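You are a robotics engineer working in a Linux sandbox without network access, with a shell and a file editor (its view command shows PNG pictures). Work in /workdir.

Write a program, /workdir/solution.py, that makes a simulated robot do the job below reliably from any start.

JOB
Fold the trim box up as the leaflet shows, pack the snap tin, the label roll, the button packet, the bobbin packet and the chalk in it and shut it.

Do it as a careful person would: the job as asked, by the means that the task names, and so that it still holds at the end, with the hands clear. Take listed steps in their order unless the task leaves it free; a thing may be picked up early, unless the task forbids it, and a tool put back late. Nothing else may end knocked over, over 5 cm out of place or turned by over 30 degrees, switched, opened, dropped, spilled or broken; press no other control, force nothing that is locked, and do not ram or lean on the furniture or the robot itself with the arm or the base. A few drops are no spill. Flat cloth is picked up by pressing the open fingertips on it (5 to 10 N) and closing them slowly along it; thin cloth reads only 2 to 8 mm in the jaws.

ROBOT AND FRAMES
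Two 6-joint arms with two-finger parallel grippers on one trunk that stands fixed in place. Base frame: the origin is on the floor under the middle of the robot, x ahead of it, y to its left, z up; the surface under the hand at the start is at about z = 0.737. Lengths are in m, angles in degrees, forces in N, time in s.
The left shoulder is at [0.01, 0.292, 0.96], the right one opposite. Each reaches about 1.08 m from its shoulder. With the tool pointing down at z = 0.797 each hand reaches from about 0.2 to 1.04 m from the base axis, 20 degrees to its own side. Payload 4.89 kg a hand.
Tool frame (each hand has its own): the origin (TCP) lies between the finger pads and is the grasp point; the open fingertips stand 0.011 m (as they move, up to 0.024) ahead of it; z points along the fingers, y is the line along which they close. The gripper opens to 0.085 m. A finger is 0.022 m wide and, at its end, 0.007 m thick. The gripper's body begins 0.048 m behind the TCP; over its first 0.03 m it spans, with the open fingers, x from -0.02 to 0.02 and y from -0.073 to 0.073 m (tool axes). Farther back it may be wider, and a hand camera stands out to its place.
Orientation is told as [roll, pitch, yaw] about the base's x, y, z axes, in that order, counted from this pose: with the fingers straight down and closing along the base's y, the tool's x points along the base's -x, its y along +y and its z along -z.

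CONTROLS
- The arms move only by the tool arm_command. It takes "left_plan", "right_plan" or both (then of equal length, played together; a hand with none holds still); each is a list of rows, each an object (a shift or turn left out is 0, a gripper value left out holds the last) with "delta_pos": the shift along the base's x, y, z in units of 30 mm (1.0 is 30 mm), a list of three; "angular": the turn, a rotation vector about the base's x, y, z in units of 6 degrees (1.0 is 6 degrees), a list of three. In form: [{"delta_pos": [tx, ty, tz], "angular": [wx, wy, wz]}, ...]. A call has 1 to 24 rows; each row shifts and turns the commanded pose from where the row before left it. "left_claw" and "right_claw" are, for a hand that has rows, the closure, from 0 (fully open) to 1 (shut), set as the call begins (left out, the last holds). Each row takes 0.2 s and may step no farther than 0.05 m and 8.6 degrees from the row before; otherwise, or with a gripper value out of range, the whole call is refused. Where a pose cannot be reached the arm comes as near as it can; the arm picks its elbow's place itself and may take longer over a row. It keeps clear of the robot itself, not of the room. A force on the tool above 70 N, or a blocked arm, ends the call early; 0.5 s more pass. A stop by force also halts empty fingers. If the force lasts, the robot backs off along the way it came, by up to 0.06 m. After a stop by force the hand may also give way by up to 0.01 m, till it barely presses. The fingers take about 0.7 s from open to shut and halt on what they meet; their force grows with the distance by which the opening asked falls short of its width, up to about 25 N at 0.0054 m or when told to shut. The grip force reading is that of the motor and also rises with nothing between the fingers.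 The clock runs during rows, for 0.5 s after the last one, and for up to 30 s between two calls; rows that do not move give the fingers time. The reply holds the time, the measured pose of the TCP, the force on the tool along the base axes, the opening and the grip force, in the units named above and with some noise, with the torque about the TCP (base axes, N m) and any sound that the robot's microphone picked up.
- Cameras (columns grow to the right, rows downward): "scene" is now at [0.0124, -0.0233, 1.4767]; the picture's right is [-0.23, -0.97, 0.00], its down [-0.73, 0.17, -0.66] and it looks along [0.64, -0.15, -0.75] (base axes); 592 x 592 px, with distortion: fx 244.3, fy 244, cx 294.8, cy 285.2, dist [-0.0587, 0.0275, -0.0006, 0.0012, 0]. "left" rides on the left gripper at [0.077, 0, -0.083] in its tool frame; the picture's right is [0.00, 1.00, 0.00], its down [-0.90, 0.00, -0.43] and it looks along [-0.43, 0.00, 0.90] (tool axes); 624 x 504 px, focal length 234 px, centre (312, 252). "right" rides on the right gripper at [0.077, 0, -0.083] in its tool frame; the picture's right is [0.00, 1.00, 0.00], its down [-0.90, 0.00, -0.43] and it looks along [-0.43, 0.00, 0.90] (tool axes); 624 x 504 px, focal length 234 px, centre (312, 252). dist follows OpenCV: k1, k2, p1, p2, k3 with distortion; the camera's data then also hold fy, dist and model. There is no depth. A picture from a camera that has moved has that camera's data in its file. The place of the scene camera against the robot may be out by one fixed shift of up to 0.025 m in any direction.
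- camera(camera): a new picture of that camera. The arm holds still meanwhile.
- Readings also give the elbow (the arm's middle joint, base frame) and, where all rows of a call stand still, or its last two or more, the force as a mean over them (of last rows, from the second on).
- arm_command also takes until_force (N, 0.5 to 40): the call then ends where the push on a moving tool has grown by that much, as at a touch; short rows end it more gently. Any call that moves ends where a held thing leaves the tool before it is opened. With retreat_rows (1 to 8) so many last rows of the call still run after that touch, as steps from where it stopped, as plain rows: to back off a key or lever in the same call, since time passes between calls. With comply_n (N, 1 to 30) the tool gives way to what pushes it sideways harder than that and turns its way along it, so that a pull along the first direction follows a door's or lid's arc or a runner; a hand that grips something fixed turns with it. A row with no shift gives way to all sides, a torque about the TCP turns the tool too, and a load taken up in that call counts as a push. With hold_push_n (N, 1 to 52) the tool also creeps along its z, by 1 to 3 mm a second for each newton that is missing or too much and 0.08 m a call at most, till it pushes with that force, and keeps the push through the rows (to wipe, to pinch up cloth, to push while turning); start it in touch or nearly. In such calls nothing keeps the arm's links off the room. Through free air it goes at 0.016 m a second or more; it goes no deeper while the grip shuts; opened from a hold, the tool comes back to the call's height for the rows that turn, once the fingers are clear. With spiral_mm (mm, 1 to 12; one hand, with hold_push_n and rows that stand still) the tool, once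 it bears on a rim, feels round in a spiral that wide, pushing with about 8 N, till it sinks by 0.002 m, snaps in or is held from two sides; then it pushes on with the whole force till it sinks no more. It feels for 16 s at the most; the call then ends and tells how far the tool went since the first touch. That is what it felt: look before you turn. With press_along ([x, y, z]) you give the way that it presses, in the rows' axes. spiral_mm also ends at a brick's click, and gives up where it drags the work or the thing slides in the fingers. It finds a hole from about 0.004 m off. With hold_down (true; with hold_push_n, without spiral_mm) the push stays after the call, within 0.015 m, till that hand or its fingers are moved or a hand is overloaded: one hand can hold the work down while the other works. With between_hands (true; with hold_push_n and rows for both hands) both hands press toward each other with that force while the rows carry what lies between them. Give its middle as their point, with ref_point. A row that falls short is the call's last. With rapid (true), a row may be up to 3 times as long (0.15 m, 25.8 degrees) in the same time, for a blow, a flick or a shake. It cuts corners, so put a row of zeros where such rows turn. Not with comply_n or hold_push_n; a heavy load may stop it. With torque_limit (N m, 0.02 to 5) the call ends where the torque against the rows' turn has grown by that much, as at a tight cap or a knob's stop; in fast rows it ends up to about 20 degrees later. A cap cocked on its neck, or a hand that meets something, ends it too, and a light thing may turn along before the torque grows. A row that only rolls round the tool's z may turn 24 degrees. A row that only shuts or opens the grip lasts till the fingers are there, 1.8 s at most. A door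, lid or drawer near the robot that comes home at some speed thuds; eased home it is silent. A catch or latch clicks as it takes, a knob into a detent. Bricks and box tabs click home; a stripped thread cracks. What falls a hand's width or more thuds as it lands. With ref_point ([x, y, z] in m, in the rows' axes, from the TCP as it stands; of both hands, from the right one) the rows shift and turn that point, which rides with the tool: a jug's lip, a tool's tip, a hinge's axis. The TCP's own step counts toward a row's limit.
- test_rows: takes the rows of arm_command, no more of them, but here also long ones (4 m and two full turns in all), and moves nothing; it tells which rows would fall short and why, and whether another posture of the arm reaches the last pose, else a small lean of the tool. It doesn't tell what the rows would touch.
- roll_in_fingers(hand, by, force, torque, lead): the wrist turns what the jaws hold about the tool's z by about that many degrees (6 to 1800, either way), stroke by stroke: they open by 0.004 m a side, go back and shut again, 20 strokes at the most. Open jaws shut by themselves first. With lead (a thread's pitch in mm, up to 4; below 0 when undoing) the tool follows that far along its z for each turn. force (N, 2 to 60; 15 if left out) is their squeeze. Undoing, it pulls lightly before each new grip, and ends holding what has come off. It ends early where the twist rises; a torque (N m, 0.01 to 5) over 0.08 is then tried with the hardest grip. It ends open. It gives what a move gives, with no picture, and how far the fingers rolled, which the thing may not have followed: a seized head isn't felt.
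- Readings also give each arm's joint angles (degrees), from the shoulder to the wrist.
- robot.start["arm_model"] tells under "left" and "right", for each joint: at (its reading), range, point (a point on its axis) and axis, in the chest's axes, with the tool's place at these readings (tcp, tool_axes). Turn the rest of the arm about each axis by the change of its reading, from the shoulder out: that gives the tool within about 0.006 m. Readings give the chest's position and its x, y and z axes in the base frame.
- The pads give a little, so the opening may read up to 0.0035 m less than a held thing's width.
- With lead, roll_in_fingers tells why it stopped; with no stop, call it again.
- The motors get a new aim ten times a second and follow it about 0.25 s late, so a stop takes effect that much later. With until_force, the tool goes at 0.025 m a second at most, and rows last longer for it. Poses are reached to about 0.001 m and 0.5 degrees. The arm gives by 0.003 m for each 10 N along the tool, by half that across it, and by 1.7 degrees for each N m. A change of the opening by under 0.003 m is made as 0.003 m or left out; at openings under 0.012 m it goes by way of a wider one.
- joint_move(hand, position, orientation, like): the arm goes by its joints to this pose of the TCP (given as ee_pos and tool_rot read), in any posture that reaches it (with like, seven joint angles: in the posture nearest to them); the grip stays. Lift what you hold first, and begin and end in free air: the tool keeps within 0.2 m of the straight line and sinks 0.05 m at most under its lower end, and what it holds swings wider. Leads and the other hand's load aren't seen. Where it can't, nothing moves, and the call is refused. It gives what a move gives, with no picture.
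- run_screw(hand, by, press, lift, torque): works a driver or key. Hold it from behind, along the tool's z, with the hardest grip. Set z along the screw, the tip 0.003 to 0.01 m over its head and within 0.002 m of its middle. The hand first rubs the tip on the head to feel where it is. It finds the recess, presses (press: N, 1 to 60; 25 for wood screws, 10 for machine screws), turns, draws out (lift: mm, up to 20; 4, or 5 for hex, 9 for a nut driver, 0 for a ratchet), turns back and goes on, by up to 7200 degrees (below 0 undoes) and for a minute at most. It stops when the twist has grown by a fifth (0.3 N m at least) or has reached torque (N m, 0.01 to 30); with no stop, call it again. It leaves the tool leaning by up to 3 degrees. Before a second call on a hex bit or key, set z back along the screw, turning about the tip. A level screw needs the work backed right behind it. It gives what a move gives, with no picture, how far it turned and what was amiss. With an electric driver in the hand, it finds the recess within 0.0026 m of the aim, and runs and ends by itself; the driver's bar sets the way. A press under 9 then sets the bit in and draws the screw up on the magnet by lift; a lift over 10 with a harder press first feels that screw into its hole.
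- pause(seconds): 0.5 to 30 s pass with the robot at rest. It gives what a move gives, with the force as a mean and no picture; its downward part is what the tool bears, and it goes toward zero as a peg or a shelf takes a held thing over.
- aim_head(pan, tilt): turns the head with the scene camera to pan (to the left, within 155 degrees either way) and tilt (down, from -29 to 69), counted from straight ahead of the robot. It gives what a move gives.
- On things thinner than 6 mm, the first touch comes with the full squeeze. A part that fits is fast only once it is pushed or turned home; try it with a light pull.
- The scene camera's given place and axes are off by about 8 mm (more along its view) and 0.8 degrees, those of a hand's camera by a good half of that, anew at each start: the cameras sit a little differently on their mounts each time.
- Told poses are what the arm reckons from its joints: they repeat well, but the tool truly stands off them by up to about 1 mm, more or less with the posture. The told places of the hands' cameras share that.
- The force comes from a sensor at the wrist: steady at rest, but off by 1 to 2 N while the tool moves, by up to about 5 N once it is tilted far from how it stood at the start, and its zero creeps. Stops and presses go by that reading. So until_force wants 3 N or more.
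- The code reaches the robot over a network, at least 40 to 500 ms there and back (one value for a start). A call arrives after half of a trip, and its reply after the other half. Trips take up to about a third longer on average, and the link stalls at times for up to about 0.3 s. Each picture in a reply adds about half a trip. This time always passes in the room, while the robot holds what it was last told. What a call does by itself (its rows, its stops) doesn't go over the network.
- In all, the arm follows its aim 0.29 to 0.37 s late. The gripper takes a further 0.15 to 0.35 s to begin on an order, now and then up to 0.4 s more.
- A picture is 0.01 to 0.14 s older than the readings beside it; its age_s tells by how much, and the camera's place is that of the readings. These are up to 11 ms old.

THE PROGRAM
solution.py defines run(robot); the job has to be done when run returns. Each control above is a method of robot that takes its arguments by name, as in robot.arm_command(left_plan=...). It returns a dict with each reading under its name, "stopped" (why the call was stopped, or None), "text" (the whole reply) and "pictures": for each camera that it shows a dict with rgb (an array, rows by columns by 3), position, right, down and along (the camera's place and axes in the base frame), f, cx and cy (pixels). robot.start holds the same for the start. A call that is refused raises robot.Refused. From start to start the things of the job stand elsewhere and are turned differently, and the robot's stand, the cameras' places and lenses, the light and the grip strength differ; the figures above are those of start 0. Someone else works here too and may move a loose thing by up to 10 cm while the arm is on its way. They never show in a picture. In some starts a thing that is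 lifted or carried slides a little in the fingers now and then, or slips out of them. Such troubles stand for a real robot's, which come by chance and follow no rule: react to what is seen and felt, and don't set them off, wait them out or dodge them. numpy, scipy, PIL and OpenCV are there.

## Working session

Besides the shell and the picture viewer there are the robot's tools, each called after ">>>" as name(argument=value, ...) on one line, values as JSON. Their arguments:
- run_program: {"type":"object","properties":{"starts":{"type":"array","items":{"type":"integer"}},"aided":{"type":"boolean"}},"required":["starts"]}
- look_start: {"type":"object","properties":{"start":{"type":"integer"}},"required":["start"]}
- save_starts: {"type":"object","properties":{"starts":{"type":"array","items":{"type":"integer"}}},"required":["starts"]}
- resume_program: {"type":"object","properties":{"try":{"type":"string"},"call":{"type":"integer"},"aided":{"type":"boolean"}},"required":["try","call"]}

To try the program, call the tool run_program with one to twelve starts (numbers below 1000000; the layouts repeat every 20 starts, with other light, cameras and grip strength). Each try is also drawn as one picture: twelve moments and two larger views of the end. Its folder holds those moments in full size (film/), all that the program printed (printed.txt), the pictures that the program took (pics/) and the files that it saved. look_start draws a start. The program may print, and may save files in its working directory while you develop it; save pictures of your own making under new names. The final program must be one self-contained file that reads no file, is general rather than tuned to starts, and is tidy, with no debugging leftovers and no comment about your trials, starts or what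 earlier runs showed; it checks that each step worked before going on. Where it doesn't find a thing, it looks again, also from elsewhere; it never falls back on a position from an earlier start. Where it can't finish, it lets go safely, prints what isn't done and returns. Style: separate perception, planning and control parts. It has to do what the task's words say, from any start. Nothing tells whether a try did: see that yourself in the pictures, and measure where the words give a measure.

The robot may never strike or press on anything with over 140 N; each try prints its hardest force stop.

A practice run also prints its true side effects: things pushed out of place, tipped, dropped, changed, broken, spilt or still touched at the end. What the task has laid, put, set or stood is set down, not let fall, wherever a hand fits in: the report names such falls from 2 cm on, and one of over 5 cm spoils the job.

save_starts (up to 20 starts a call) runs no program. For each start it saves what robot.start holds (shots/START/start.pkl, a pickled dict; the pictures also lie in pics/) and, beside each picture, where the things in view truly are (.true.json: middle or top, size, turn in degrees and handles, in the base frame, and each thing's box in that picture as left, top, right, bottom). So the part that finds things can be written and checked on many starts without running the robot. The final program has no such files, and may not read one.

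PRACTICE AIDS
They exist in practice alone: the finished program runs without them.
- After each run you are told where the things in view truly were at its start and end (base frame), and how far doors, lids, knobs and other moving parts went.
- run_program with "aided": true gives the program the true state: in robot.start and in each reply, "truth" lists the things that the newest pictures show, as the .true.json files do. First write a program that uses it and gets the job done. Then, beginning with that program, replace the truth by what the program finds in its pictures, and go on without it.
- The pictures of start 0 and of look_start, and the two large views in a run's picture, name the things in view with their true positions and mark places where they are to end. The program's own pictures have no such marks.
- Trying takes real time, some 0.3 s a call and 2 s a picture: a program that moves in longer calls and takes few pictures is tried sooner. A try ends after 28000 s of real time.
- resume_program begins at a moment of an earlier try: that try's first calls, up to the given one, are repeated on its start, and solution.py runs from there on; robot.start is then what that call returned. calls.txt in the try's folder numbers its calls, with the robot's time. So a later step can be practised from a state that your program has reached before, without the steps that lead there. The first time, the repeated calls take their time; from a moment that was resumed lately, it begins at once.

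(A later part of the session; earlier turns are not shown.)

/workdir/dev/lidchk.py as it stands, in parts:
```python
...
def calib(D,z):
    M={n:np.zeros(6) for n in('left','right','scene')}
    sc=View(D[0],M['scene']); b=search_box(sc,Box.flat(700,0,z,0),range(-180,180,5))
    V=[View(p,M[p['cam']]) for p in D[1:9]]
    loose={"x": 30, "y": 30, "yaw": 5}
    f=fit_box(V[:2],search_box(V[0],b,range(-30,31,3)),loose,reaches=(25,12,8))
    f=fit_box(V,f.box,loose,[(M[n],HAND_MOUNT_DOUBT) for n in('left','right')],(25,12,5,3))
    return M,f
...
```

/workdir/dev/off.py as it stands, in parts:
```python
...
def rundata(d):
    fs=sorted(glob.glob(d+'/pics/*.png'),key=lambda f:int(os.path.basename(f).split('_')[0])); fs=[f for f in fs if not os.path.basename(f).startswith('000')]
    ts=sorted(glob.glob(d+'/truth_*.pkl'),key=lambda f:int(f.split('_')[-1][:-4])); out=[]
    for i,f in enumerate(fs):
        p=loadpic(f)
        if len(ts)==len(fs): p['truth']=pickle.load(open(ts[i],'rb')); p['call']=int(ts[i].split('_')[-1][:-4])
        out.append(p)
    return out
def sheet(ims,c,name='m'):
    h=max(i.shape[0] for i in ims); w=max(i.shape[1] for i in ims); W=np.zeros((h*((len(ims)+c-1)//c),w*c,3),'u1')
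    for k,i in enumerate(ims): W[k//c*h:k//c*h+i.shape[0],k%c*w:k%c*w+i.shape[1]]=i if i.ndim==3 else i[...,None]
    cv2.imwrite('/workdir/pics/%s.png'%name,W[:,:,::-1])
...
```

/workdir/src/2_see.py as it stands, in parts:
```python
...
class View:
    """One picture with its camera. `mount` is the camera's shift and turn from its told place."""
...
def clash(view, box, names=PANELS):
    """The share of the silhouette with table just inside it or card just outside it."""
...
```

View /workdir/pics/m.png

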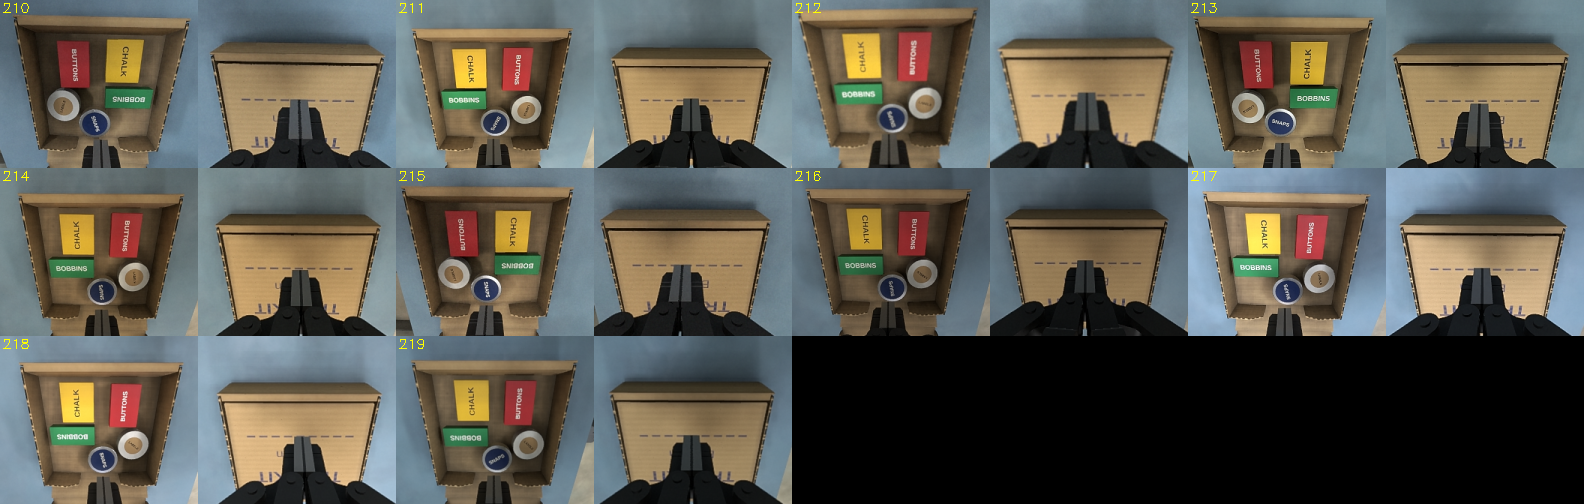

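>>> run_program(starts=[4720,13861,27402,50923,88144,130565,274686,419307,653828,907149])

```text
start 4720: the program ran to its end; ended at 849 s after 467 calls; force stops 0; side effects: none; picture: runs/065_start4720/film.png
truly, at the start (base frame, m): trim box middle [0.723, -0.139, 0.733], turned -12.0 degrees; snap tin middle [0.541, -0.258, 0.741], turned 96.0 degrees; trim box inside top [0.723, -0.137, 0.735], turned -12.0 degrees; label roll middle [0.608, 0.227, 0.742], turned 0.0 degrees; button packet middle [0.541, -0.415, 0.742], turned 133.0 degrees; bobbin packet middle [0.622, -0.541, 0.742], turned 12.0 degrees; chalk middle [0.88, 0.251, 0.74], turned 30.0 degrees; trim box left front ear middle [0.586, -0.225, 0.733], turned to -0.0 degrees (shut 90.0, open 0.0); trim box inner wall middle [0.688, -0.3, 0.733], turned to 0.0 degrees (shut 90.0, open 0.0); trim box wall top middle [0.694, -0.274, 0.733], turned to -0.0 degrees (shut 90.0, open 0.0); trim box front wall middle [0.7, -0.247, 0.733], turned to -0.0 degrees (shut 90.0, open 0.0); trim box left side middle [0.61, -0.115, 0.733], turned to 0.0 degrees (shut 90.0, open 0.0); trim box right front ear middle [0.812, -0.273, 0.733], turned to -0.0 degrees (shut 90.0, open 0.0); trim box left lid wing middle [0.666, 0.098, 0.733], turned to 0.0 degrees (shut 90.0, open 0.0); trim box left back ear middle [0.633, -0.007, 0.733], turned to 0.0 degrees (shut 90.0, open 0.0); trim box right side middle [0.836, -0.163, 0.733], turned to 0.0 degrees (shut 90.0, open 0.0)
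truly, at the end (base frame, m): trim box lid middle [0.656, -0.095, 0.78], turned to 92.2 degrees (shut 90.0, open 0.0); trim box left lid wing middle [0.57, -0.097, 0.761], turned to 94.1 degrees (shut 90.0, open 0.0); trim box left back ear middle [0.592, -0.017, 0.757], turned to 89.5 degrees (shut 90.0, open 0.0); trim box left side middle [0.564, -0.1, 0.757], turned to 89.3 degrees (shut 90.0, open 0.0); trim box back wall middle [0.657, -0.014, 0.757], turned to 88.6 degrees (shut 90.0, open 0.0); trim box wall top middle [0.654, -0.185, 0.781], turned to 90.8 degrees (shut 90.0, open 0.0); trim box lid flap middle [0.655, -0.177, 0.759], turned to 87.7 degrees (shut 90.0, open 0.0); trim box inner wall middle [0.654, -0.181, 0.757], turned to 88.3 degrees (shut 90.0, open 0.0); trim box front wall middle [0.654, -0.188, 0.757], turned to 89.4 degrees (shut 90.0, open 0.0); trim box right side middle [0.748, -0.103, 0.757], turned to 89.3 degrees (shut 90.0, open 0.0); leaflet middle [1.036, -0.028, 0.864], turned -92.0 degrees
truly, parts that move: trim box left front ear turns from 90 (shut) to 0 (open) degrees: -0 at the start, -54.2 to 149.7 on the way, 89.6 at the end; trim box inner wall turns from 90 (shut) to 0 (open) degrees: 0 at the start, -1 to 108.8 on the way, 88.3 at the end; trim box wall top turns from 90 (shut) to 0 (open) degrees: -0 at the start, -0.1 to 99 on the way, 90.8 at the end; trim box front wall turns from 90 (shut) to 0 (open) degrees: -0 at the start, -0 to 90.9 on the way, 89.4 at the end; trim box left side turns from 90 (shut) to 0 (open) degrees: 0 at the start, 0 to 153.3 on the way, 89.3 at the end; trim box right front ear turns from 90 (shut) to 0 (open) degrees: -0 at the start, -45.6 to 148 on the way, 89.6 at the end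; trim box left lid wing turns from 90 (shut) to 0 (open) degrees: 0 at the start, 0 to 157.8 on the way, 94.1 at the end; trim box left back ear turns from 90 (shut) to 0 (open) degrees: 0 at the start, -54.1 to 156.2 on the way, 89.5 at the end
Trying again: the label roll is not in the fingers.
The box is folded, packed and shut.

start 13861: the program ran to its end; ended at 787 s after 451 calls; force stops 0; side effects: none; picture: runs/065_start13861/film.png
truly, at the start (base frame, m): trim box middle [0.811, -0.01, 0.747], turned 6.0 degrees; snap tin middle [0.791, -0.304, 0.755], turned -26.0 degrees; trim box inside top [0.811, -0.009, 0.749], turned 6.0 degrees; label roll middle [0.883, 0.436, 0.756], turned -41.0 degrees; button packet middle [0.896, -0.273, 0.756], turned 79.0 degrees; bobbin packet middle [0.99, -0.317, 0.756], turned -125.0 degrees; chalk middle [0.935, 0.339, 0.754], turned 171.0 degrees; trim box left lid wing middle [0.685, 0.198, 0.747], turned to 0.0 degrees (shut 90.0, open 0.0); trim box lid middle [0.79, 0.205, 0.747], turned to 0.0 degrees (shut 90.0, open 0.0); trim box lid flap middle [0.78, 0.306, 0.747], turned to 0.0 degrees (shut 90.0, open 0.0); trim box left back ear middle [0.685, 0.088, 0.747], turned to 0.0 degrees (shut 90.0, open 0.0); trim box back wall middle [0.8, 0.1, 0.747], turned to -0.0 degrees (shut 90.0, open 0.0); trim box left front ear middle [0.707, -0.133, 0.747], turned to -0.0 degrees (shut 90.0, open 0.0); trim box right lid wing middle [0.895, 0.218, 0.747], turned to 0.0 degrees (shut 90.0, open 0.0); trim box inner wall middle [0.827, -0.175, 0.747], turned to 0.0 degrees (shut 90.0, open 0.0); trim box wall top middle [0.825, -0.148, 0.747], turned to -0.0 degrees (shut 90.0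, open 0.0)
truly, at the end (base frame, m): trim box lid middle [0.749, 0.004, 0.794], turned to 92.3 degrees (shut 90.0, open 0.0); trim box left lid wing middle [0.664, 0.002, 0.776], turned to 93.6 degrees (shut 90.0, open 0.0); trim box left back ear middle [0.685, 0.082, 0.772], turned to 89.5 degrees (shut 90.0, open 0.0); trim box left side middle [0.658, -0.002, 0.771], turned to 89.3 degrees (shut 90.0, open 0.0); trim box back wall middle [0.75, 0.085, 0.771], turned to 88.5 degrees (shut 90.0, open 0.0); trim box wall top middle [0.749, -0.086, 0.795], turned to 90.9 degrees (shut 90.0, open 0.0); trim box lid flap middle [0.749, -0.078, 0.773], turned to 87.6 degrees (shut 90.0, open 0.0); trim box inner wall middle [0.749, -0.082, 0.772], turned to 88.3 degrees (shut 90.0, open 0.0); trim box front wall middle [0.749, -0.089, 0.771], turned to 89.4 degrees (shut 90.0, open 0.0); trim box right side middle [0.841, -0.003, 0.771], turned to 89.3 degrees (shut 90.0, open 0.0); leaflet middle [1.109, 0.09, 0.878], turned -95.0 degrees
truly, parts that move: trim box left lid wing turns from 90 (shut) to 0 (open) degrees: 0 at the start, 0 to 157 on the way, 93.6 at the end; trim box lid turns from 90 (shut) to 0 (open) degrees: 0 at the start, -0.1 to 92.3 on the way, 92.3 at the end; trim box lid flap turns from 90 (shut) to 0 (open) degrees: 0 at the start, 0 to 118.5 on the way, 87.6 at the end; trim box left back ear turns from 90 (shut) to 0 (open) degrees: 0 at the start, -46.4 to 158.6 on the way, 89.5 at the end; trim box back wall turns from 90 (shut) to 0 (open) degrees: -0 at the start, -0.4 to 90.6 on the way, 88.5 at the end; trim box left front ear turns from 90 (shut) to 0 (open) degrees: -0 at the start, -46.4 to 148.4 on the way, 89.6 at the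 end; trim box right lid wing turns from 90 (shut) to 0 (open) degrees: 0 at the start, 0 to 160.7 on the way, 95.8 at the end; trim box inner wall turns from 90 (shut) to 0 (open) degrees: 0 at the start, -1.4 to 109.1 on the way, 88.3 at the end
The box is folded, packed and shut.

start 27402: the program ran to its end; ended at 90 s after 51 calls; force stops 0; side effects: none; picture: runs/065_start27402/film.png
truly, at the start (base frame, m): trim box middle [0.584, -0.109, 0.746], turned -20.0 degrees; snap tin middle [0.495, -0.381, 0.754], turned 94.0 degrees; trim box inside top [0.584, -0.107, 0.748], turned -20.0 degrees; label roll middle [0.668, 0.364, 0.755], turned -176.0 degrees; button packet middle [0.407, -0.339, 0.755], turned -57.0 degrees; bobbin packet middle [0.788, -0.352, 0.755], turned -9.0 degrees; chalk middle [0.895, 0.278, 0.753], turned 126.0 degrees; trim box lid flap middle [0.692, 0.189, 0.746], turned to 0.0 degrees (shut 90.0, open 0.0); trim box lid middle [0.657, 0.095, 0.746], turned to 0.0 degrees (shut 90.0, open 0.0); trim box left lid wing middle [0.559, 0.133, 0.746], turned to 0.0 degrees (shut 90.0, open 0.0); trim box inner wall middle [0.527, -0.264, 0.746], turned to 0.0 degrees (shut 90.0, open 0.0); trim box wall top middle [0.537, -0.239, 0.746], turned to -0.0 degrees (shut 90.0, open 0.0); trim box front wall middle [0.546, -0.213, 0.746], turned to -0.0 degrees (shut 90.0, open 0.0); trim box left front ear middle [0.437, -0.175, 0.746], turned to -0.0 degrees (shut 90.0, open 0.0); trim box right lid wing middle [0.758, 0.062, 0.746], turned to 0.0 degrees (shut 90.0, open 0.0); trim box right front ear middle [0.654, -0.254, 0.746], turned to -0.0 degrees (shut 90.0, open 0.0)
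truly, at the end (base frame, m): trim box middle [0.584, -0.109, 0.746], turned -20.0 degrees; snap tin middle [0.495, -0.381, 0.754], turned 94.0 degrees; trim box inside top [0.584, -0.107, 0.748], turned -20.0 degrees; label roll middle [0.668, 0.364, 0.755], turned -176.0 degrees; button packet middle [0.407, -0.339, 0.755], turned -57.0 degrees; bobbin packet middle [0.788, -0.352, 0.755], turned -9.0 degrees; chalk middle [0.895, 0.278, 0.753], turned 126.0 degrees
truly, parts that move: trim box lid flap turns from 90 (shut) to 0 (open) degrees: 0 at the start, 0 to 0 on the way, 0 at the end; trim box lid turns from 90 (shut) to 0 (open) degrees: 0 at the start, 0 to 0 on the way, 0 at the end; trim box left lid wing turns from 90 (shut) to 0 (open) degrees: 0 at the start, 0 to 0 on the way, 0 at the end; trim box inner wall turns from 90 (shut) to 0 (open) degrees: 0 at the start, 0 to 0 on the way, -0 at the end; trim box wall top turns from 90 (shut) to 0 (open) degrees: -0 at the start, -0 to 0.1 on the way, 0.1 at the end; trim box front wall turns from 90 (shut) to 0 (open) degrees: -0 at the start, -0 to -0 on the way, -0 at the end; trim box left front ear turns from 90 (shut) to 0 (open) degrees: -0 at the start, -0 to -0 on the way, 0 at the end; trim box right lid wing turns from 90 (shut) to 0 (open) degrees: 0 at the start, 0 to 0 on the way, 0 at the end
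Stopped: the box was lost from view. Not done: find the box and the things; fold up the sides; fold in the front ears; roll the front wall over and lock it; fold in the back ears; fold up the lid's wings; fold up the lid's flap; raise the back wall; pack the things; shut the lid.

start 50923: the program ran to its end; ended at 964 s after 449 calls; force stops 0; side effects: none; picture: runs/065_start50923/film.png
truly, at the start (base frame, m): trim box middle [0.746, 0.084, 0.736], turned 16.0 degrees; snap tin middle [0.662, -0.219, 0.744], turned -177.0 degrees; trim box inside top [0.745, 0.086, 0.738], turned 16.0 degrees; label roll middle [0.99, 0.493, 0.745], turned 82.0 degrees; button packet middle [0.737, -0.271, 0.745], turned -180.0 degrees; bobbin packet middle [0.884, -0.197, 0.745], turned -143.0 degrees; chalk middle [0.773, 0.522, 0.743], turned -161.0 degrees; trim box lid middle [0.685, 0.292, 0.736], turned to 0.0 degrees (shut 90.0, open 0.0); trim box left lid wing middle [0.583, 0.265, 0.736], turned to 0.0 degrees (shut 90.0, open 0.0); trim box lid flap middle [0.656, 0.389, 0.736], turned to 0.0 degrees (shut 90.0, open 0.0); trim box back wall middle [0.714, 0.19, 0.736], turned to -0.0 degrees (shut 90.0, open 0.0); trim box right lid wing middle [0.785, 0.324, 0.736], turned to 0.0 degrees (shut 90.0, open 0.0); trim box left back ear middle [0.604, 0.157, 0.736], turned to 0.0 degrees (shut 90.0, open 0.0); trim box right back ear middle [0.825, 0.222, 0.736], turned to 0.0 degrees (shut 90.0, open 0.0); trim box left front ear middle [0.666, -0.056, 0.736], turned to -0.0 degrees (shut 90.0, open 0.0); trim box inner wall middle [0.792, -0.074, 0.736], turned to 0.0 degrees (shut 90.0, open 0.0)
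truly, at the end (base frame, m): trim box lid middle [0.708, 0.055, 0.783], turned to 92.7 degrees (shut 90.0, open 0.0); trim box left lid wing middle [0.622, 0.05, 0.764], turned to 92.0 degrees (shut 90.0, open 0.0); trim box left side middle [0.616, 0.046, 0.761], turned to 89.7 degrees (shut 90.0, open 0.0); trim box back wall middle [0.706, 0.135, 0.761], turned to 88.3 degrees (shut 90.0, open 0.0); trim box wall top middle [0.71, -0.035, 0.784], turned to 91.2 degrees (shut 90.0, open 0.0); trim box lid flap middle [0.71, -0.027, 0.762], turned to 87.2 degrees (shut 90.0, open 0.0); trim box inner wall middle [0.71, -0.032, 0.761], turned to 88.0 degrees (shut 90.0, open 0.0); trim box front wall middle [0.71, -0.039, 0.761], turned to 89.4 degrees (shut 90.0, open 0.0); trim box right side middle [0.8, 0.05, 0.761], turned to 89.3 degrees (shut 90.0, open 0.0); leaflet middle [1.076, -0.03, 0.868], turned -83.0 degrees
truly, parts that move: trim box lid turns from 90 (shut) to 0 (open) degrees: 0 at the start, 0 to 92.7 on the way, 92.7 at the end; trim box left lid wing turns from 90 (shut) to 0 (open) degrees: 0 at the start, 0 to 154.3 on the way, 92 at the end; trim box lid flap turns from 90 (shut) to 0 (open) degrees: 0 at the start, 0 to 117.7 on the way, 87.2 at the end; trim box back wall turns from 90 (shut) to 0 (open) degrees: -0 at the start, -0.1 to 90.6 on the way, 88.3 at the end; trim box right lid wing turns from 90 (shut) to 0 (open) degrees: 0 at the start, 0 to 158.6 on the way, 94.7 at the end; trim box left back ear turns from 90 (shut) to 0 (open) degrees: 0 at the start, -48.1 to 157.2 on the way, 89.5 at the end; trim box right back ear turns from 90 (shut) to 0 (open) degrees: 0 at the start, -43.1 to 155.9 on the way, 89.5 at the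 end; trim box left front ear turns from 90 (shut) to 0 (open) degrees: -0 at the start, -48.1 to 149.7 on the way, 89.6 at the end
Trying again: the button packet is not in the fingers.
The box is folded, packed and shut.

start 88144: the program ran to its end; ended at 850 s after 429 calls; force stops 0; side effects: none; picture: runs/065_start88144/film.png
truly, at the start (base frame, m): trim box middle [0.799, -0.03, 0.751], turned 21.0 degrees; snap tin middle [0.858, -0.3, 0.759], turned 144.0 degrees; trim box inside top [0.798, -0.028, 0.753], turned 21.0 degrees; label roll middle [0.913, 0.305, 0.76], turned 174.0 degrees; button packet middle [0.645, -0.339, 0.76], turned -87.0 degrees; bobbin packet middle [0.696, -0.429, 0.76], turned 174.0 degrees; chalk middle [0.918, 0.427, 0.758], turned 164.0 degrees; trim box left front ear middle [0.732, -0.176, 0.751], turned to -0.0 degrees (shut 90.0, open 0.0); trim box left side middle [0.691, -0.071, 0.751], turned to 0.0 degrees (shut 90.0, open 0.0); trim box left back ear middle [0.652, 0.032, 0.751], turned to 0.0 degrees (shut 90.0, open 0.0); trim box front wall middle [0.839, -0.133, 0.751], turned to -0.0 degrees (shut 90.0, open 0.0); trim box wall top middle [0.849, -0.159, 0.751], turned to -0.0 degrees (shut 90.0, open 0.0); trim box inner wall middle [0.858, -0.184, 0.751], turned to 0.0 degrees (shut 90.0, open 0.0)
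truly, at the end (base frame, m): trim box lid middle [0.703, 0.029, 0.798], turned to 92.7 degrees (shut 90.0, open 0.0); trim box left lid wing middle [0.618, 0.026, 0.779], turned to 93.3 degrees (shut 90.0, open 0.0); trim box left side middle [0.612, 0.022, 0.775], turned to 89.3 degrees (shut 90.0, open 0.0); trim box back wall middle [0.703, 0.11, 0.775], turned to 88.5 degrees (shut 90.0, open 0.0); trim box wall top middle [0.704, -0.06, 0.799], turned to 91.3 degrees (shut 90.0, open 0.0); trim box lid flap middle [0.704, -0.052, 0.776], turned to 87.2 degrees (shut 90.0, open 0.0); trim box inner wall middle [0.704, -0.057, 0.776], turned to 87.8 degrees (shut 90.0, open 0.0); trim box front wall middle [0.704, -0.064, 0.775], turned to 89.4 degrees (shut 90.0, open 0.0); trim box right side middle [0.795, 0.024, 0.775], turned to 89.3 degrees (shut 90.0, open 0.0); leaflet middle [1.068, -0.036, 0.882], turned -81.0 degrees
truly, parts that move: trim box left front ear turns from 90 (shut) to 0 (open) degrees: -0 at the start, -51.2 to 148.9 on the way, 89.6 at the end; trim box left side turns from 90 (shut) to 0 (open) degrees: 0 at the start, 0 to 152.4 on the way, 89.3 at the end; trim box left back ear turns from 90 (shut) to 0 (open) degrees: 0 at the start, -51.2 to 155.9 on the way, 89.5 at the end; trim box front wall turns from 90 (shut) to 0 (open) degrees: -0 at the start, -0 to 90.5 on the way, 89.4 at the end; trim box wall top turns from 90 (shut) to 0 (open) degrees: -0 at the start, -0.1 to 98.7 on the way, 91.3 at the end; trim box inner wall turns from 90 (shut) to 0 (open) degrees: 0 at the start, -1.1 to 108.5 on the way, 87.8 at the end; trim box back wall turns from 90 (shut) to 0 (open) degrees: -0 at the start, -0.1 to 90.6 on the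 way, 88.5 at the end; trim box lid turns from 90 (shut) to 0 (open) degrees: 0 at the start, -0.4 to 92.7 on the way, 92.7 at the end
The box is folded, packed and shut.

start 130565: the program ran to its end; ended at 814 s after 476 calls; force stops 0; side effects: none; picture: runs/065_start130565/film.png
truly, at the start (base frame, m): trim box middle [0.683, 0.009, 0.739], turned 9.0 degrees; snap tin middle [0.654, -0.256, 0.747], turned 71.0 degrees; trim box inside top [0.683, 0.011, 0.74], turned 9.0 degrees; label roll middle [0.554, 0.38, 0.747], turned 65.0 degrees; button packet middle [0.548, -0.209, 0.747], turned 149.0 degrees; bobbin packet middle [0.834, -0.306, 0.748], turned 7.0 degrees; chalk middle [0.791, 0.458, 0.746], turned 22.0 degrees; trim box inner wall middle [0.71, -0.154, 0.739], turned to 0.0 degrees (shut 90.0, open 0.0); trim box wall top middle [0.706, -0.127, 0.739], turned to -0.0 degrees (shut 90.0, open 0.0); trim box left front ear middle [0.587, -0.121, 0.739], turned to -0.0 degrees (shut 90.0, open 0.0); trim box lid flap middle [0.63, 0.322, 0.739], turned to 0.0 degrees (shut 90.0, open 0.0); trim box front wall middle [0.701, -0.1, 0.739], turned to -0.0 degrees (shut 90.0, open 0.0); trim box lid middle [0.647, 0.222, 0.739], turned to 0.0 degrees (shut 90.0, open 0.0); trim box right lid wing middle [0.751, 0.243, 0.739], turned to 0.0 degrees (shut 90.0, open 0.0); trim box left lid wing middle [0.542, 0.208, 0.739], turned to 0.0 degrees (shut 90.0, open 0.0); trim box right front ear middle [0.815, -0.083, 0.739], turned to -0.0 degrees (shut 90.0, open 0.0)
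truly, at the end (base frame, m): trim box lid middle [0.653, 0.103, 0.785], turned to 92.6 degrees (shut 90.0, open 0.0); trim box left lid wing middle [0.567, 0.101, 0.767], turned to 94.0 degrees (shut 90.0, open 0.0); trim box left side middle [0.561, 0.098, 0.763], turned to 89.3 degrees (shut 90.0, open 0.0); trim box back wall middle [0.654, 0.184, 0.763], turned to 88.4 degrees (shut 90.0, open 0.0); trim box wall top middle [0.652, 0.013, 0.787], turned to 91.2 degrees (shut 90.0, open 0.0); trim box lid flap middle [0.652, 0.021, 0.764], turned to 87.2 degrees (shut 90.0, open 0.0); trim box inner wall middle [0.652, 0.017, 0.763], turned to 87.9 degrees (shut 90.0, open 0.0); trim box front wall middle [0.652, 0.01, 0.763], turned to 89.4 degrees (shut 90.0, open 0.0); trim box right side middle [0.745, 0.096, 0.763], turned to 89.3 degrees (shut 90.0, open 0.0); leaflet middle [0.989, -0.039, 0.87], turned -105.0 degrees
truly, parts that move: trim box inner wall turns from 90 (shut) to 0 (open) degrees: 0 at the start, -1.4 to 108.7 on the way, 87.9 at the end; trim box wall top turns from 90 (shut) to 0 (open) degrees: -0 at the start, -0.1 to 99 on the way, 91.2 at the end; trim box left front ear turns from 90 (shut) to 0 (open) degrees: -0 at the start, -47.1 to 148 on the way, 89.6 at the end; trim box lid flap turns from 90 (shut) to 0 (open) degrees: 0 at the start, 0 to 118.8 on the way, 87.2 at the end; trim box front wall turns from 90 (shut) to 0 (open) degrees: -0 at the start, -0 to 90.9 on the way, 89.4 at the end; trim box lid turns from 90 (shut) to 0 (open) degrees: 0 at the start, 0 to 92.6 on the way, 92.6 at the end; trim box right lid wing turns from 90 (shut) to 0 (open) degrees: 0 at the start, 0 to 159.1 on the way, 94.8 at the end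; trim box left lid wing turns from 90 (shut) to 0 (open) degrees: 0 at the start, 0 to 157.6 on the way, 94 at the end
Trying again: the chalk is not in the fingers.
The box is folded, packed and shut.

start 274686: the program ran to its end; ended at 806 s after 451 calls; force stops 0; side effects: none; picture: runs/065_start274686/film.png
truly, at the start (base frame, m): trim box middle [0.706, 0.001, 0.746], turned -20.0 degrees; snap tin middle [0.784, -0.383, 0.754], turned 98.0 degrees; trim box inside top [0.707, 0.003, 0.748], turned -20.0 degrees; label roll middle [0.569, 0.175, 0.755], turned -135.0 degrees; button packet middle [0.552, -0.216, 0.755], turned 33.0 degrees; bobbin packet middle [0.678, -0.284, 0.755], turned -47.0 degrees; chalk middle [0.755, 0.407, 0.753], turned 5.0 degrees; trim box left back ear middle [0.635, 0.144, 0.746], turned to 0.0 degrees (shut 90.0, open 0.0); trim box left lid wing middle [0.682, 0.243, 0.746], turned to 0.0 degrees (shut 90.0, open 0.0); trim box inner wall middle [0.649, -0.154, 0.746], turned to 0.0 degrees (shut 90.0, open 0.0); trim box left side middle [0.597, 0.041, 0.746], turned to 0.0 degrees (shut 90.0, open 0.0); trim box right front ear middle [0.776, -0.144, 0.746], turned to -0.0 degrees (shut 90.0, open 0.0); trim box wall top middle [0.659, -0.129, 0.746], turned to -0.0 degrees (shut 90.0, open 0.0); trim box back wall middle [0.744, 0.105, 0.746], turned to -0.0 degrees (shut 90.0, open 0.0); trim box lid middle [0.78, 0.204, 0.746], turned to 0.0 degrees (shut 90.0, open 0.0); trim box front wall middle [0.668, -0.103, 0.746], turned to -0.0 degrees (shut 90.0, open 0.0)
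truly, at the end (base frame, m): trim box lid middle [0.668, 0.082, 0.793], turned to 92.5 degrees (shut 90.0, open 0.0); trim box left lid wing middle [0.582, 0.085, 0.774], turned to 92.3 degrees (shut 90.0, open 0.0); trim box left side middle [0.576, 0.082, 0.77], turned to 89.3 degrees (shut 90.0, open 0.0); trim box back wall middle [0.674, 0.162, 0.77], turned to 88.4 degrees (shut 90.0, open 0.0); trim box wall top middle [0.662, -0.008, 0.794], turned to 91.0 degrees (shut 90.0, open 0.0); trim box lid flap middle [0.662, 0.0, 0.772], turned to 87.4 degrees (shut 90.0, open 0.0); trim box inner wall middle [0.662, -0.004, 0.77], turned to 88.2 degrees (shut 90.0, open 0.0); trim box front wall middle [0.661, -0.011, 0.77], turned to 89.4 degrees (shut 90.0, open 0.0); trim box right side middle [0.759, 0.068, 0.77], turned to 89.3 degrees (shut 90.0, open 0.0); leaflet middle [1.008, 0.055, 0.877], turned -106.0 degrees
truly, parts that move: trim box left back ear turns from 90 (shut) to 0 (open) degrees: 0 at the start, -59.7 to 156.9 on the way, 89.5 at the end; trim box left lid wing turns from 90 (shut) to 0 (open) degrees: 0 at the start, 0 to 154.9 on the way, 92.3 at the end; trim box inner wall turns from 90 (shut) to 0 (open) degrees: 0 at the start, -0.9 to 108.4 on the way, 88.2 at the end; trim box left side turns from 90 (shut) to 0 (open) degrees: 0 at the start, 0 to 154.9 on the way, 89.3 at the end; trim box right front ear turns from 90 (shut) to 0 (open) degrees: -0 at the start, -47.7 to 148.7 on the way, 89.6 at the end; trim box wall top turns from 90 (shut) to 0 (open) degrees: -0 at the start, -0.1 to 98.9 on the way, 91 at the end; trim box back wall turns from 90 (shut) to 0 (open) degrees: -0 at the start, -0.1 to 90.6 on the way,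 88.4 at the end; trim box lid turns from 90 (shut) to 0 (open) degrees: 0 at the start, -0.4 to 92.5 on the way, 92.5 at the end
The box is folded, packed and shut.

start 419307: the program ran to its end; ended at 932 s after 452 calls; force stops 0; side effects: none; picture: runs/065_start419307/film.png
truly, at the start (base frame, m): trim box middle [0.639, 0.172, 0.742], turned -155.0 degrees; snap tin middle [0.957, -0.143, 0.75], turned -52.0 degrees; trim box inside top [0.64, 0.171, 0.743], turned -155.0 degrees; label roll middle [0.519, 0.433, 0.75], turned -126.0 degrees; button packet middle [0.873, -0.2, 0.75], turned 67.0 degrees; bobbin packet middle [0.735, -0.334, 0.751], turned -171.0 degrees; chalk middle [0.658, 0.469, 0.749], turned 10.0 degrees; trim box left front ear middle [0.697, 0.323, 0.742], turned to -0.0 degrees (shut 90.0, open 0.0); trim box inner wall middle [0.57, 0.323, 0.742], turned to 0.0 degrees (shut 90.0, open 0.0); trim box wall top middle [0.582, 0.298, 0.742], turned to -0.0 degrees (shut 90.0, open 0.0); trim box front wall middle [0.593, 0.273, 0.742], turned to -0.0 degrees (shut 90.0, open 0.0); trim box right lid wing middle [0.634, -0.071, 0.742], turned to 0.0 degrees (shut 90.0, open 0.0); trim box left side middle [0.744, 0.22, 0.742], turned to 0.0 degrees (shut 90.0, open 0.0); trim box lid flap middle [0.771, -0.116, 0.742], turned to 0.0 degrees (shut 90.0, open 0.0); trim box right back ear middle [0.58, 0.024, 0.742], turned to 0.0 degrees (shut 90.0, open 0.0); trim box right front ear middle [0.487, 0.227, 0.742], turned to -0.0 degrees (shut 90.0, open 0.0)
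truly, at the end (base frame, m): trim box lid middle [0.654, 0.096, 0.788], turned to 93.2 degrees (shut 90.0, open 0.0); trim box right lid wing middle [0.568, 0.091, 0.769], turned to 92.2 degrees (shut 90.0, open 0.0); trim box right side middle [0.562, 0.094, 0.766], turned to 89.6 degrees (shut 90.0, open 0.0); trim box back wall middle [0.661, 0.015, 0.766], turned to 87.9 degrees (shut 90.0, open 0.0); trim box wall top middle [0.645, 0.186, 0.79], turned to 90.8 degrees (shut 90.0, open 0.0); trim box lid flap middle [0.646, 0.178, 0.767], turned to 86.6 degrees (shut 90.0, open 0.0); trim box inner wall middle [0.646, 0.182, 0.766], turned to 88.3 degrees (shut 90.0, open 0.0); trim box front wall middle [0.645, 0.189, 0.766], turned to 89.4 degrees (shut 90.0, open 0.0); trim box left side middle [0.744, 0.111, 0.766], turned to 89.4 degrees (shut 90.0, open 0.0); leaflet middle [0.985, 0.24, 0.873], turned -71.0 degrees
truly, parts that move: trim box left front ear turns from 90 (shut) to 0 (open) degrees: -0 at the start, -46.6 to 150 on the way, 89.6 at the end; trim box inner wall turns from 90 (shut) to 0 (open) degrees: 0 at the start, -1 to 108.1 on the way, 88.3 at the end; trim box wall top turns from 90 (shut) to 0 (open) degrees: -0 at the start, -0.1 to 98.5 on the way, 90.8 at the end; trim box front wall turns from 90 (shut) to 0 (open) degrees: -0 at the start, -0 to 89.9 on the way, 89.4 at the end; trim box right lid wing turns from 90 (shut) to 0 (open) degrees: 0 at the start, 0 to 154.5 on the way, 92.2 at the end; trim box left side turns from 90 (shut) to 0 (open) degrees: 0 at the start, 0 to 151.2 on the way, 89.4 at the end; trim box lid flap turns from 90 (shut) to 0 (open) degrees: 0 at the start, 0 to 116.3 on the way, 86.6 at the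 end; trim box right back ear turns from 90 (shut) to 0 (open) degrees: 0 at the start, -44.3 to 157.7 on the way, 89.4 at the end
The box is folded, packed and shut.

start 653828: the program ran to its end; ended at 751 s after 427 calls; force stops 0; side effects: none; picture: runs/065_start653828/film.png
truly, at the start (base frame, m): trim box middle [0.692, -0.073, 0.743], turned 12.0 degrees; snap tin middle [0.877, -0.319, 0.751], turned 24.0 degrees; trim box inside top [0.692, -0.071, 0.744], turned 12.0 degrees; label roll middle [0.726, 0.37, 0.751], turned -150.0 degrees; button packet middle [0.761, -0.325, 0.751], turned 36.0 degrees; bobbin packet middle [0.669, -0.472, 0.752], turned 52.0 degrees; chalk middle [0.86, 0.203, 0.75], turned -155.0 degrees; trim box lid flap middle [0.627, 0.238, 0.743], turned to 0.0 degrees (shut 90.0, open 0.0); trim box lid middle [0.648, 0.139, 0.743], turned to 0.0 degrees (shut 90.0, open 0.0); trim box left lid wing middle [0.544, 0.121, 0.743], turned to 0.0 degrees (shut 90.0, open 0.0); trim box right lid wing middle [0.751, 0.164, 0.743], turned to 0.0 degrees (shut 90.0, open 0.0); trim box back wall middle [0.67, 0.036, 0.743], turned to -0.0 degrees (shut 90.0, open 0.0); trim box left back ear middle [0.557, 0.012, 0.743], turned to 0.0 degrees (shut 90.0, open 0.0); trim box right back ear middle [0.783, 0.059, 0.743], turned to 0.0 degrees (shut 90.0, open 0.0); trim box left front ear middle [0.602, -0.206, 0.743], turned to -0.0 degrees (shut 90.0, open 0.0); trim box inner wall middle [0.726, -0.234, 0.743], turned to 0.0 degrees (shut 90.0, open 0.0)
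truly, at the end (base frame, m): trim box lid middle [0.64, -0.044, 0.79], turned to 92.4 degrees (shut 90.0, open 0.0); trim box left lid wing middle [0.555, -0.047, 0.771], turned to 93.7 degrees (shut 90.0, open 0.0); trim box left side middle [0.549, -0.05, 0.767], turned to 89.3 degrees (shut 90.0, open 0.0); trim box back wall middle [0.64, 0.037, 0.767], turned to 88.5 degrees (shut 90.0, open 0.0); trim box wall top middle [0.641, -0.133, 0.791], turned to 91.0 degrees (shut 90.0, open 0.0); trim box lid flap middle [0.641, -0.125, 0.769], turned to 87.5 degrees (shut 90.0, open 0.0); trim box inner wall middle [0.641, -0.13, 0.767], turned to 88.1 degrees (shut 90.0, open 0.0); trim box front wall middle [0.641, -0.137, 0.767], turned to 89.4 degrees (shut 90.0, open 0.0); trim box right side middle [0.732, -0.049, 0.767], turned to 89.3 degrees (shut 90.0, open 0.0); leaflet middle [1.03, -0.057, 0.874], turned -85.0 degrees
truly, parts that move: trim box lid flap turns from 90 (shut) to 0 (open) degrees: 0 at the start, 0 to 116.3 on the way, 87.5 at the end; trim box lid turns from 90 (shut) to 0 (open) degrees: 0 at the start, -0.4 to 92.4 on the way, 92.4 at the end; trim box left lid wing turns from 90 (shut) to 0 (open) degrees: 0 at the start, 0 to 157.1 on the way, 93.7 at the end; trim box right lid wing turns from 90 (shut) to 0 (open) degrees: 0 at the start, 0 to 157.9 on the way, 94.2 at the end; trim box back wall turns from 90 (shut) to 0 (open) degrees: -0 at the start, -0.1 to 90.6 on the way, 88.5 at the end; trim box left back ear turns from 90 (shut) to 0 (open) degrees: 0 at the start, -57.9 to 156.3 on the way, 89.5 at the end; trim box right back ear turns from 90 (shut) to 0 (open) degrees: 0 at the start, -47.4 to 156.4 on the way,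 89.5 at the end; trim box left front ear turns from 90 (shut) to 0 (open) degrees: -0 at the start, -57.9 to 149.8 on the way, 89.6 at the end
The box is folded, packed and shut.

start 907149: the program ran to its end; ended at 803 s after 447 calls; force stops 0; side effects: none; picture: runs/065_start907149/film.png
truly, at the start (base frame, m): trim box middle [0.76, -0.044, 0.732], turned -23.0 degrees; snap tin middle [0.695, -0.342, 0.74], turned 14.0 degrees; trim box inside top [0.76, -0.042, 0.733], turned -23.0 degrees; label roll middle [0.649, 0.434, 0.74], turned 56.0 degrees; button packet middle [0.785, -0.443, 0.74], turned 78.0 degrees; bobbin packet middle [0.897, -0.372, 0.741], turned -93.0 degrees; chalk middle [0.661, 0.306, 0.739], turned 22.0 degrees; trim box inner wall middle [0.695, -0.196, 0.732], turned to 0.0 degrees (shut 90.0, open 0.0); trim box wall top middle [0.706, -0.171, 0.732], turned to -0.0 degrees (shut 90.0, open 0.0); trim box left back ear middle [0.696, 0.103, 0.732], turned to 0.0 degrees (shut 90.0, open 0.0); trim box front wall middle [0.716, -0.146, 0.732], turned to -0.0 degrees (shut 90.0, open 0.0); trim box left front ear middle [0.609, -0.102, 0.732], turned to -0.0 degrees (shut 90.0, open 0.0); trim box left lid wing middle [0.748, 0.199, 0.732], turned to 0.0 degrees (shut 90.0, open 0.0); trim box left side middle [0.653, 0.001, 0.732], turned to 0.0 degrees (shut 90.0, open 0.0); trim box right front ear middle [0.822, -0.192, 0.732], turned to -0.0 degrees (shut 90.0, open 0.0); trim box back wall middle [0.803, 0.058, 0.732], turned to -0.0 degrees (shut 90.0, open 0.0)
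truly, at the end (base frame, m): trim box lid middle [0.746, 0.007, 0.779], turned to 93.3 degrees (shut 90.0, open 0.0); trim box left lid wing middle [0.66, 0.004, 0.76], turned to 93.4 degrees (shut 90.0, open 0.0); trim box left side middle [0.654, 0.0, 0.756], turned to 89.3 degrees (shut 90.0, open 0.0); trim box back wall middle [0.747, 0.087, 0.756], turned to 87.4 degrees (shut 90.0, open 0.0); trim box wall top middle [0.745, -0.084, 0.78], turned to 90.8 degrees (shut 90.0, open 0.0); trim box inner wall middle [0.745, -0.08, 0.756], turned to 88.4 degrees (shut 90.0, open 0.0); trim box front wall middle [0.745, -0.087, 0.756], turned to 89.4 degrees (shut 90.0, open 0.0); trim box right side middle [0.838, -0.001, 0.756], turned to 89.4 degrees (shut 90.0, open 0.0); leaflet middle [1.088, -0.122, 0.863], turned -86.0 degrees
truly, parts that move: trim box inner wall turns from 90 (shut) to 0 (open) degrees: 0 at the start, -1 to 108.6 on the way, 88.4 at the end; trim box wall top turns from 90 (shut) to 0 (open) degrees: -0 at the start, -0.1 to 98.3 on the way, 90.8 at the end; trim box left back ear turns from 90 (shut) to 0 (open) degrees: 0 at the start, -56.3 to 154.9 on the way, 89.4 at the end; trim box front wall turns from 90 (shut) to 0 (open) degrees: -0 at the start, -0 to 89.9 on the way, 89.4 at the end; trim box left front ear turns from 90 (shut) to 0 (open) degrees: -0 at the start, -56.4 to 149.8 on the way, 89.6 at the end; trim box left lid wing turns from 90 (shut) to 0 (open) degrees: 0 at the start, 0 to 156.7 on the way, 93.4 at the end; trim box left side turns from 90 (shut) to 0 (open) degrees: 0 at the start, 0 to 153.8 on the way, 89.3 at the end; trim box right front ear turns from 90 (shut) to 0 (open) degrees: -0 at the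 start, -27.9 to 147.5 on the way, 89.6 at the end
The box is folded, packed and shut.
```

```bash
cd /workdir && cat > dev/t1.py <<'E'
__name__='x'
exec(open('/workdir/dev/lidchk.py').read())
D=rundata('runs/065_start27402'); print([os.path.basename(p['path']) for p in D])
M,f=calib(D,744.7); print(M,f.matched,f.clash,{k:round(float(f.box[k]),1) for k in 'x y yaw'.split()})
V=[View(p,M[p['cam']]) for p in D]
def mk(v):
    im=v.rgb*.4; im[v.masks['table']>0]=(0,0,255); im[v.masks['card']>0]=(255,160,0); return im.astype('u1')
print([round(float(clash(v,f.box)),2) for v in V])
I=[10,11,9]
sheet([V[i].rgb.astype('u1')[:504] for i in I]+[mk(V[i])[:504] for i in I],3)
E
python3 dev/t1.py
```

```text
['005_scene.png', '009_right.png', '010_left.png', '014_right.png', '015_left.png', '019_right.png', '020_left.png', '025_right.png', '026_left.png', '038_scene.png', '042_right.png', '043_left.png', '047_scene.png', '051_right.png', '052_left.png', '056_scene.png', '060_right.png', '061_left.png', '065_scene.png']
{'left': array([0., 0., 0., 0., 0., 0.]), 'right': array([-2.8,  3.1,  3.8, -0.2, -0.3,  0.3]), 'scene': array([0., 0., 0., 0., 0., 0.])} 667 0.9821428571428571 {'x': 583.6, 'y': -109.7, 'yaw': -19.5}
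[0.2, 0.0, 0.96, 0.0, 0.95, 0.0, 0.98, 0.0, 0.98, 0.19, 0.0, 0.98, 0.21, 0.0, 0.98, 0.21, 0.0, 0.98, 0.18]
```

View /workdir/pics/m.png

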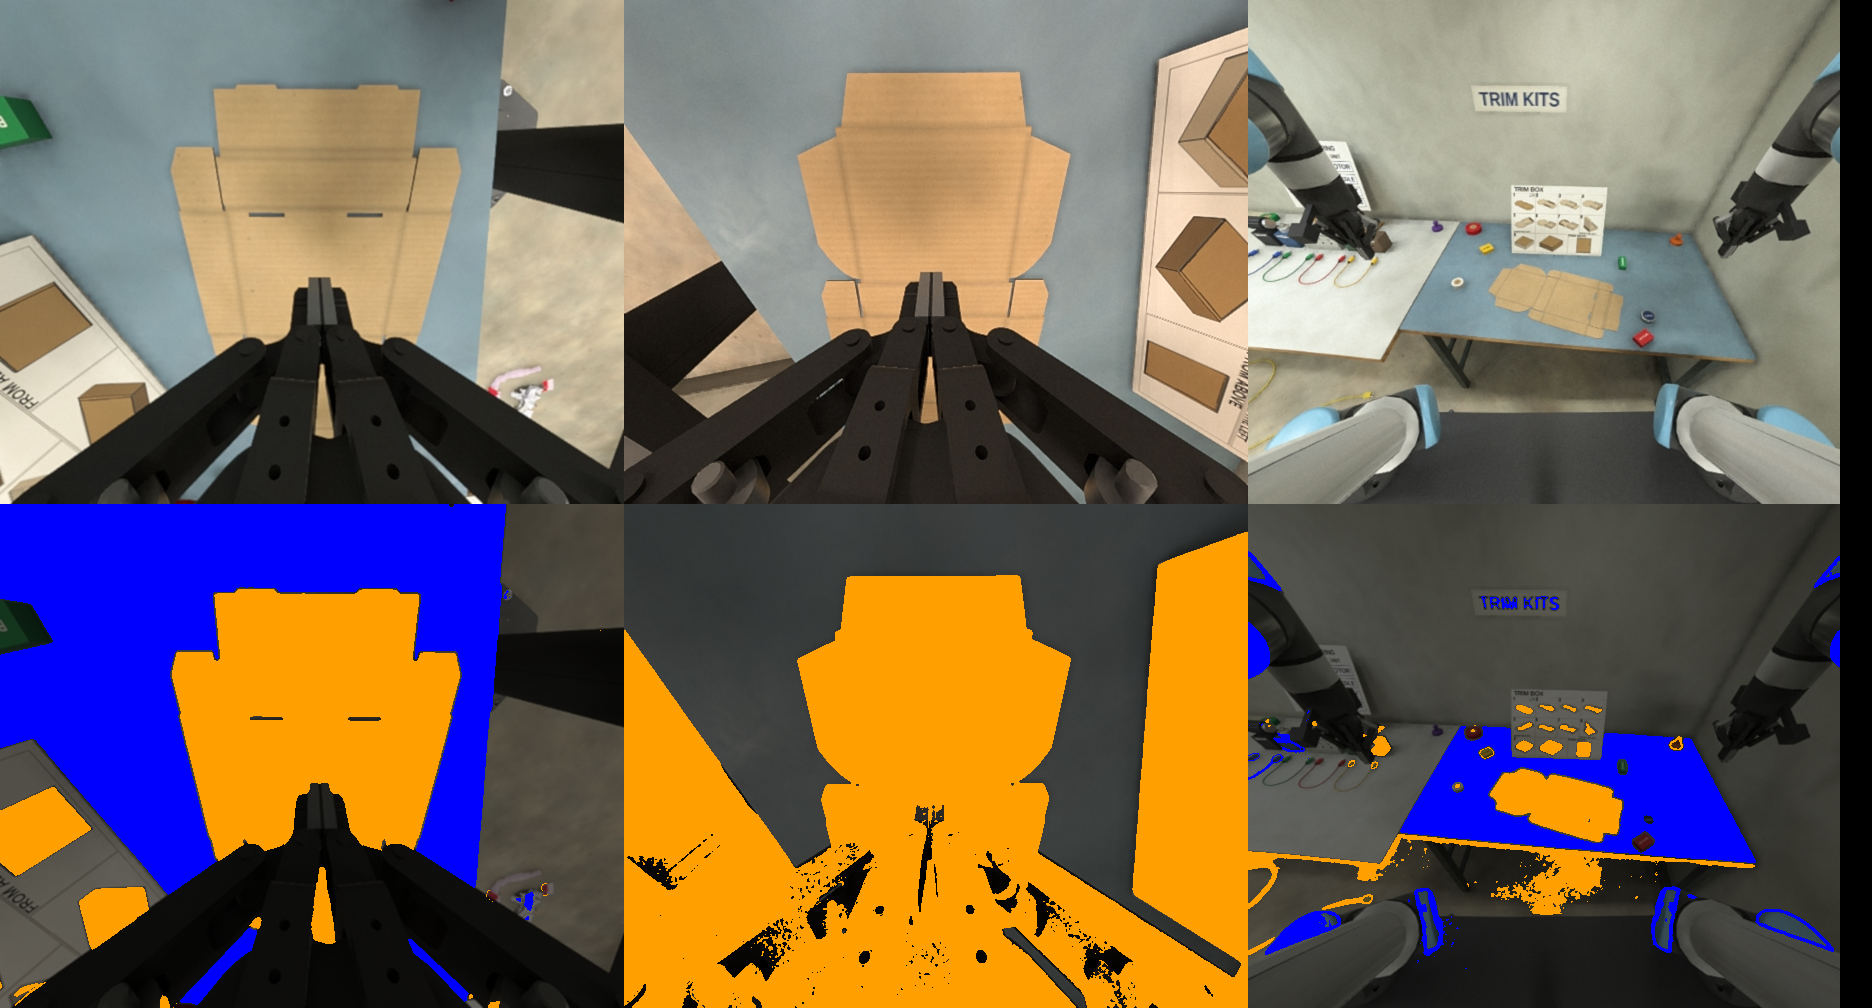

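>>> save_starts(starts=[3000,3001,3002,3003,3004,3005,3006,3007,3008,3009,3010,3011,3012,3013,3014,3015,3016,3017,3018,3019])

```text
shots/3000: start.pkl, pics/000_scene.true.json, pics/000_right.true.json, pics/000_left.true.json
shots/3001: start.pkl, pics/000_scene.true.json, pics/000_right.true.json, pics/000_left.true.json
shots/3002: start.pkl, pics/000_scene.true.json, pics/000_right.true.json, pics/000_left.true.json
shots/3003: start.pkl, pics/000_scene.true.json, pics/000_right.true.json, pics/000_left.true.json
shots/3004: start.pkl, pics/000_scene.true.json, pics/000_right.true.json, pics/000_left.true.json
shots/3005: start.pkl, pics/000_scene.true.json, pics/000_right.true.json, pics/000_left.true.json
shots/3006: start.pkl, pics/000_scene.true.json, pics/000_right.true.json, pics/000_left.true.json
shots/3007: start.pkl, pics/000_scene.true.json, pics/000_right.true.json, pics/000_left.true.json
shots/3008: start.pkl, pics/000_scene.true.json, pics/000_right.true.json, pics/000_left.true.json
shots/3009: start.pkl, pics/000_scene.true.json, pics/000_right.true.json, pics/000_left.true.json
shots/3010: start.pkl, pics/000_scene.true.json, pics/000_right.true.json, pics/000_left.true.json
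shots/3011: start.pkl, pics/000_scene.true.json, pics/000_right.true.json, pics/000_left.true.json
shots/3012: start.pkl, pics/000_scene.true.json, pics/000_right.true.json, pics/000_left.true.json
shots/3013: start.pkl, pics/000_scene.true.json, pics/000_right.true.json, pics/000_left.true.json
shots/3014: start.pkl, pics/000_scene.true.json, pics/000_right.true.json, pics/000_left.true.json
shots/3015: start.pkl, pics/000_scene.true.json, pics/000_right.true.json, pics/000_left.true.json
shots/3016: start.pkl, pics/000_scene.true.json, pics/000_right.true.json, pics/000_left.true.json
shots/3017: start.pkl, pics/000_scene.true.json, pics/000_right.true.json, pics/000_left.true.json
shots/3018: start.pkl, pics/000_scene.true.json, pics/000_right.true.json, pics/000_left.true.json
shots/3019: start.pkl, pics/000_scene.true.json, pics/000_right.true.json, pics/000_left.true.json
```

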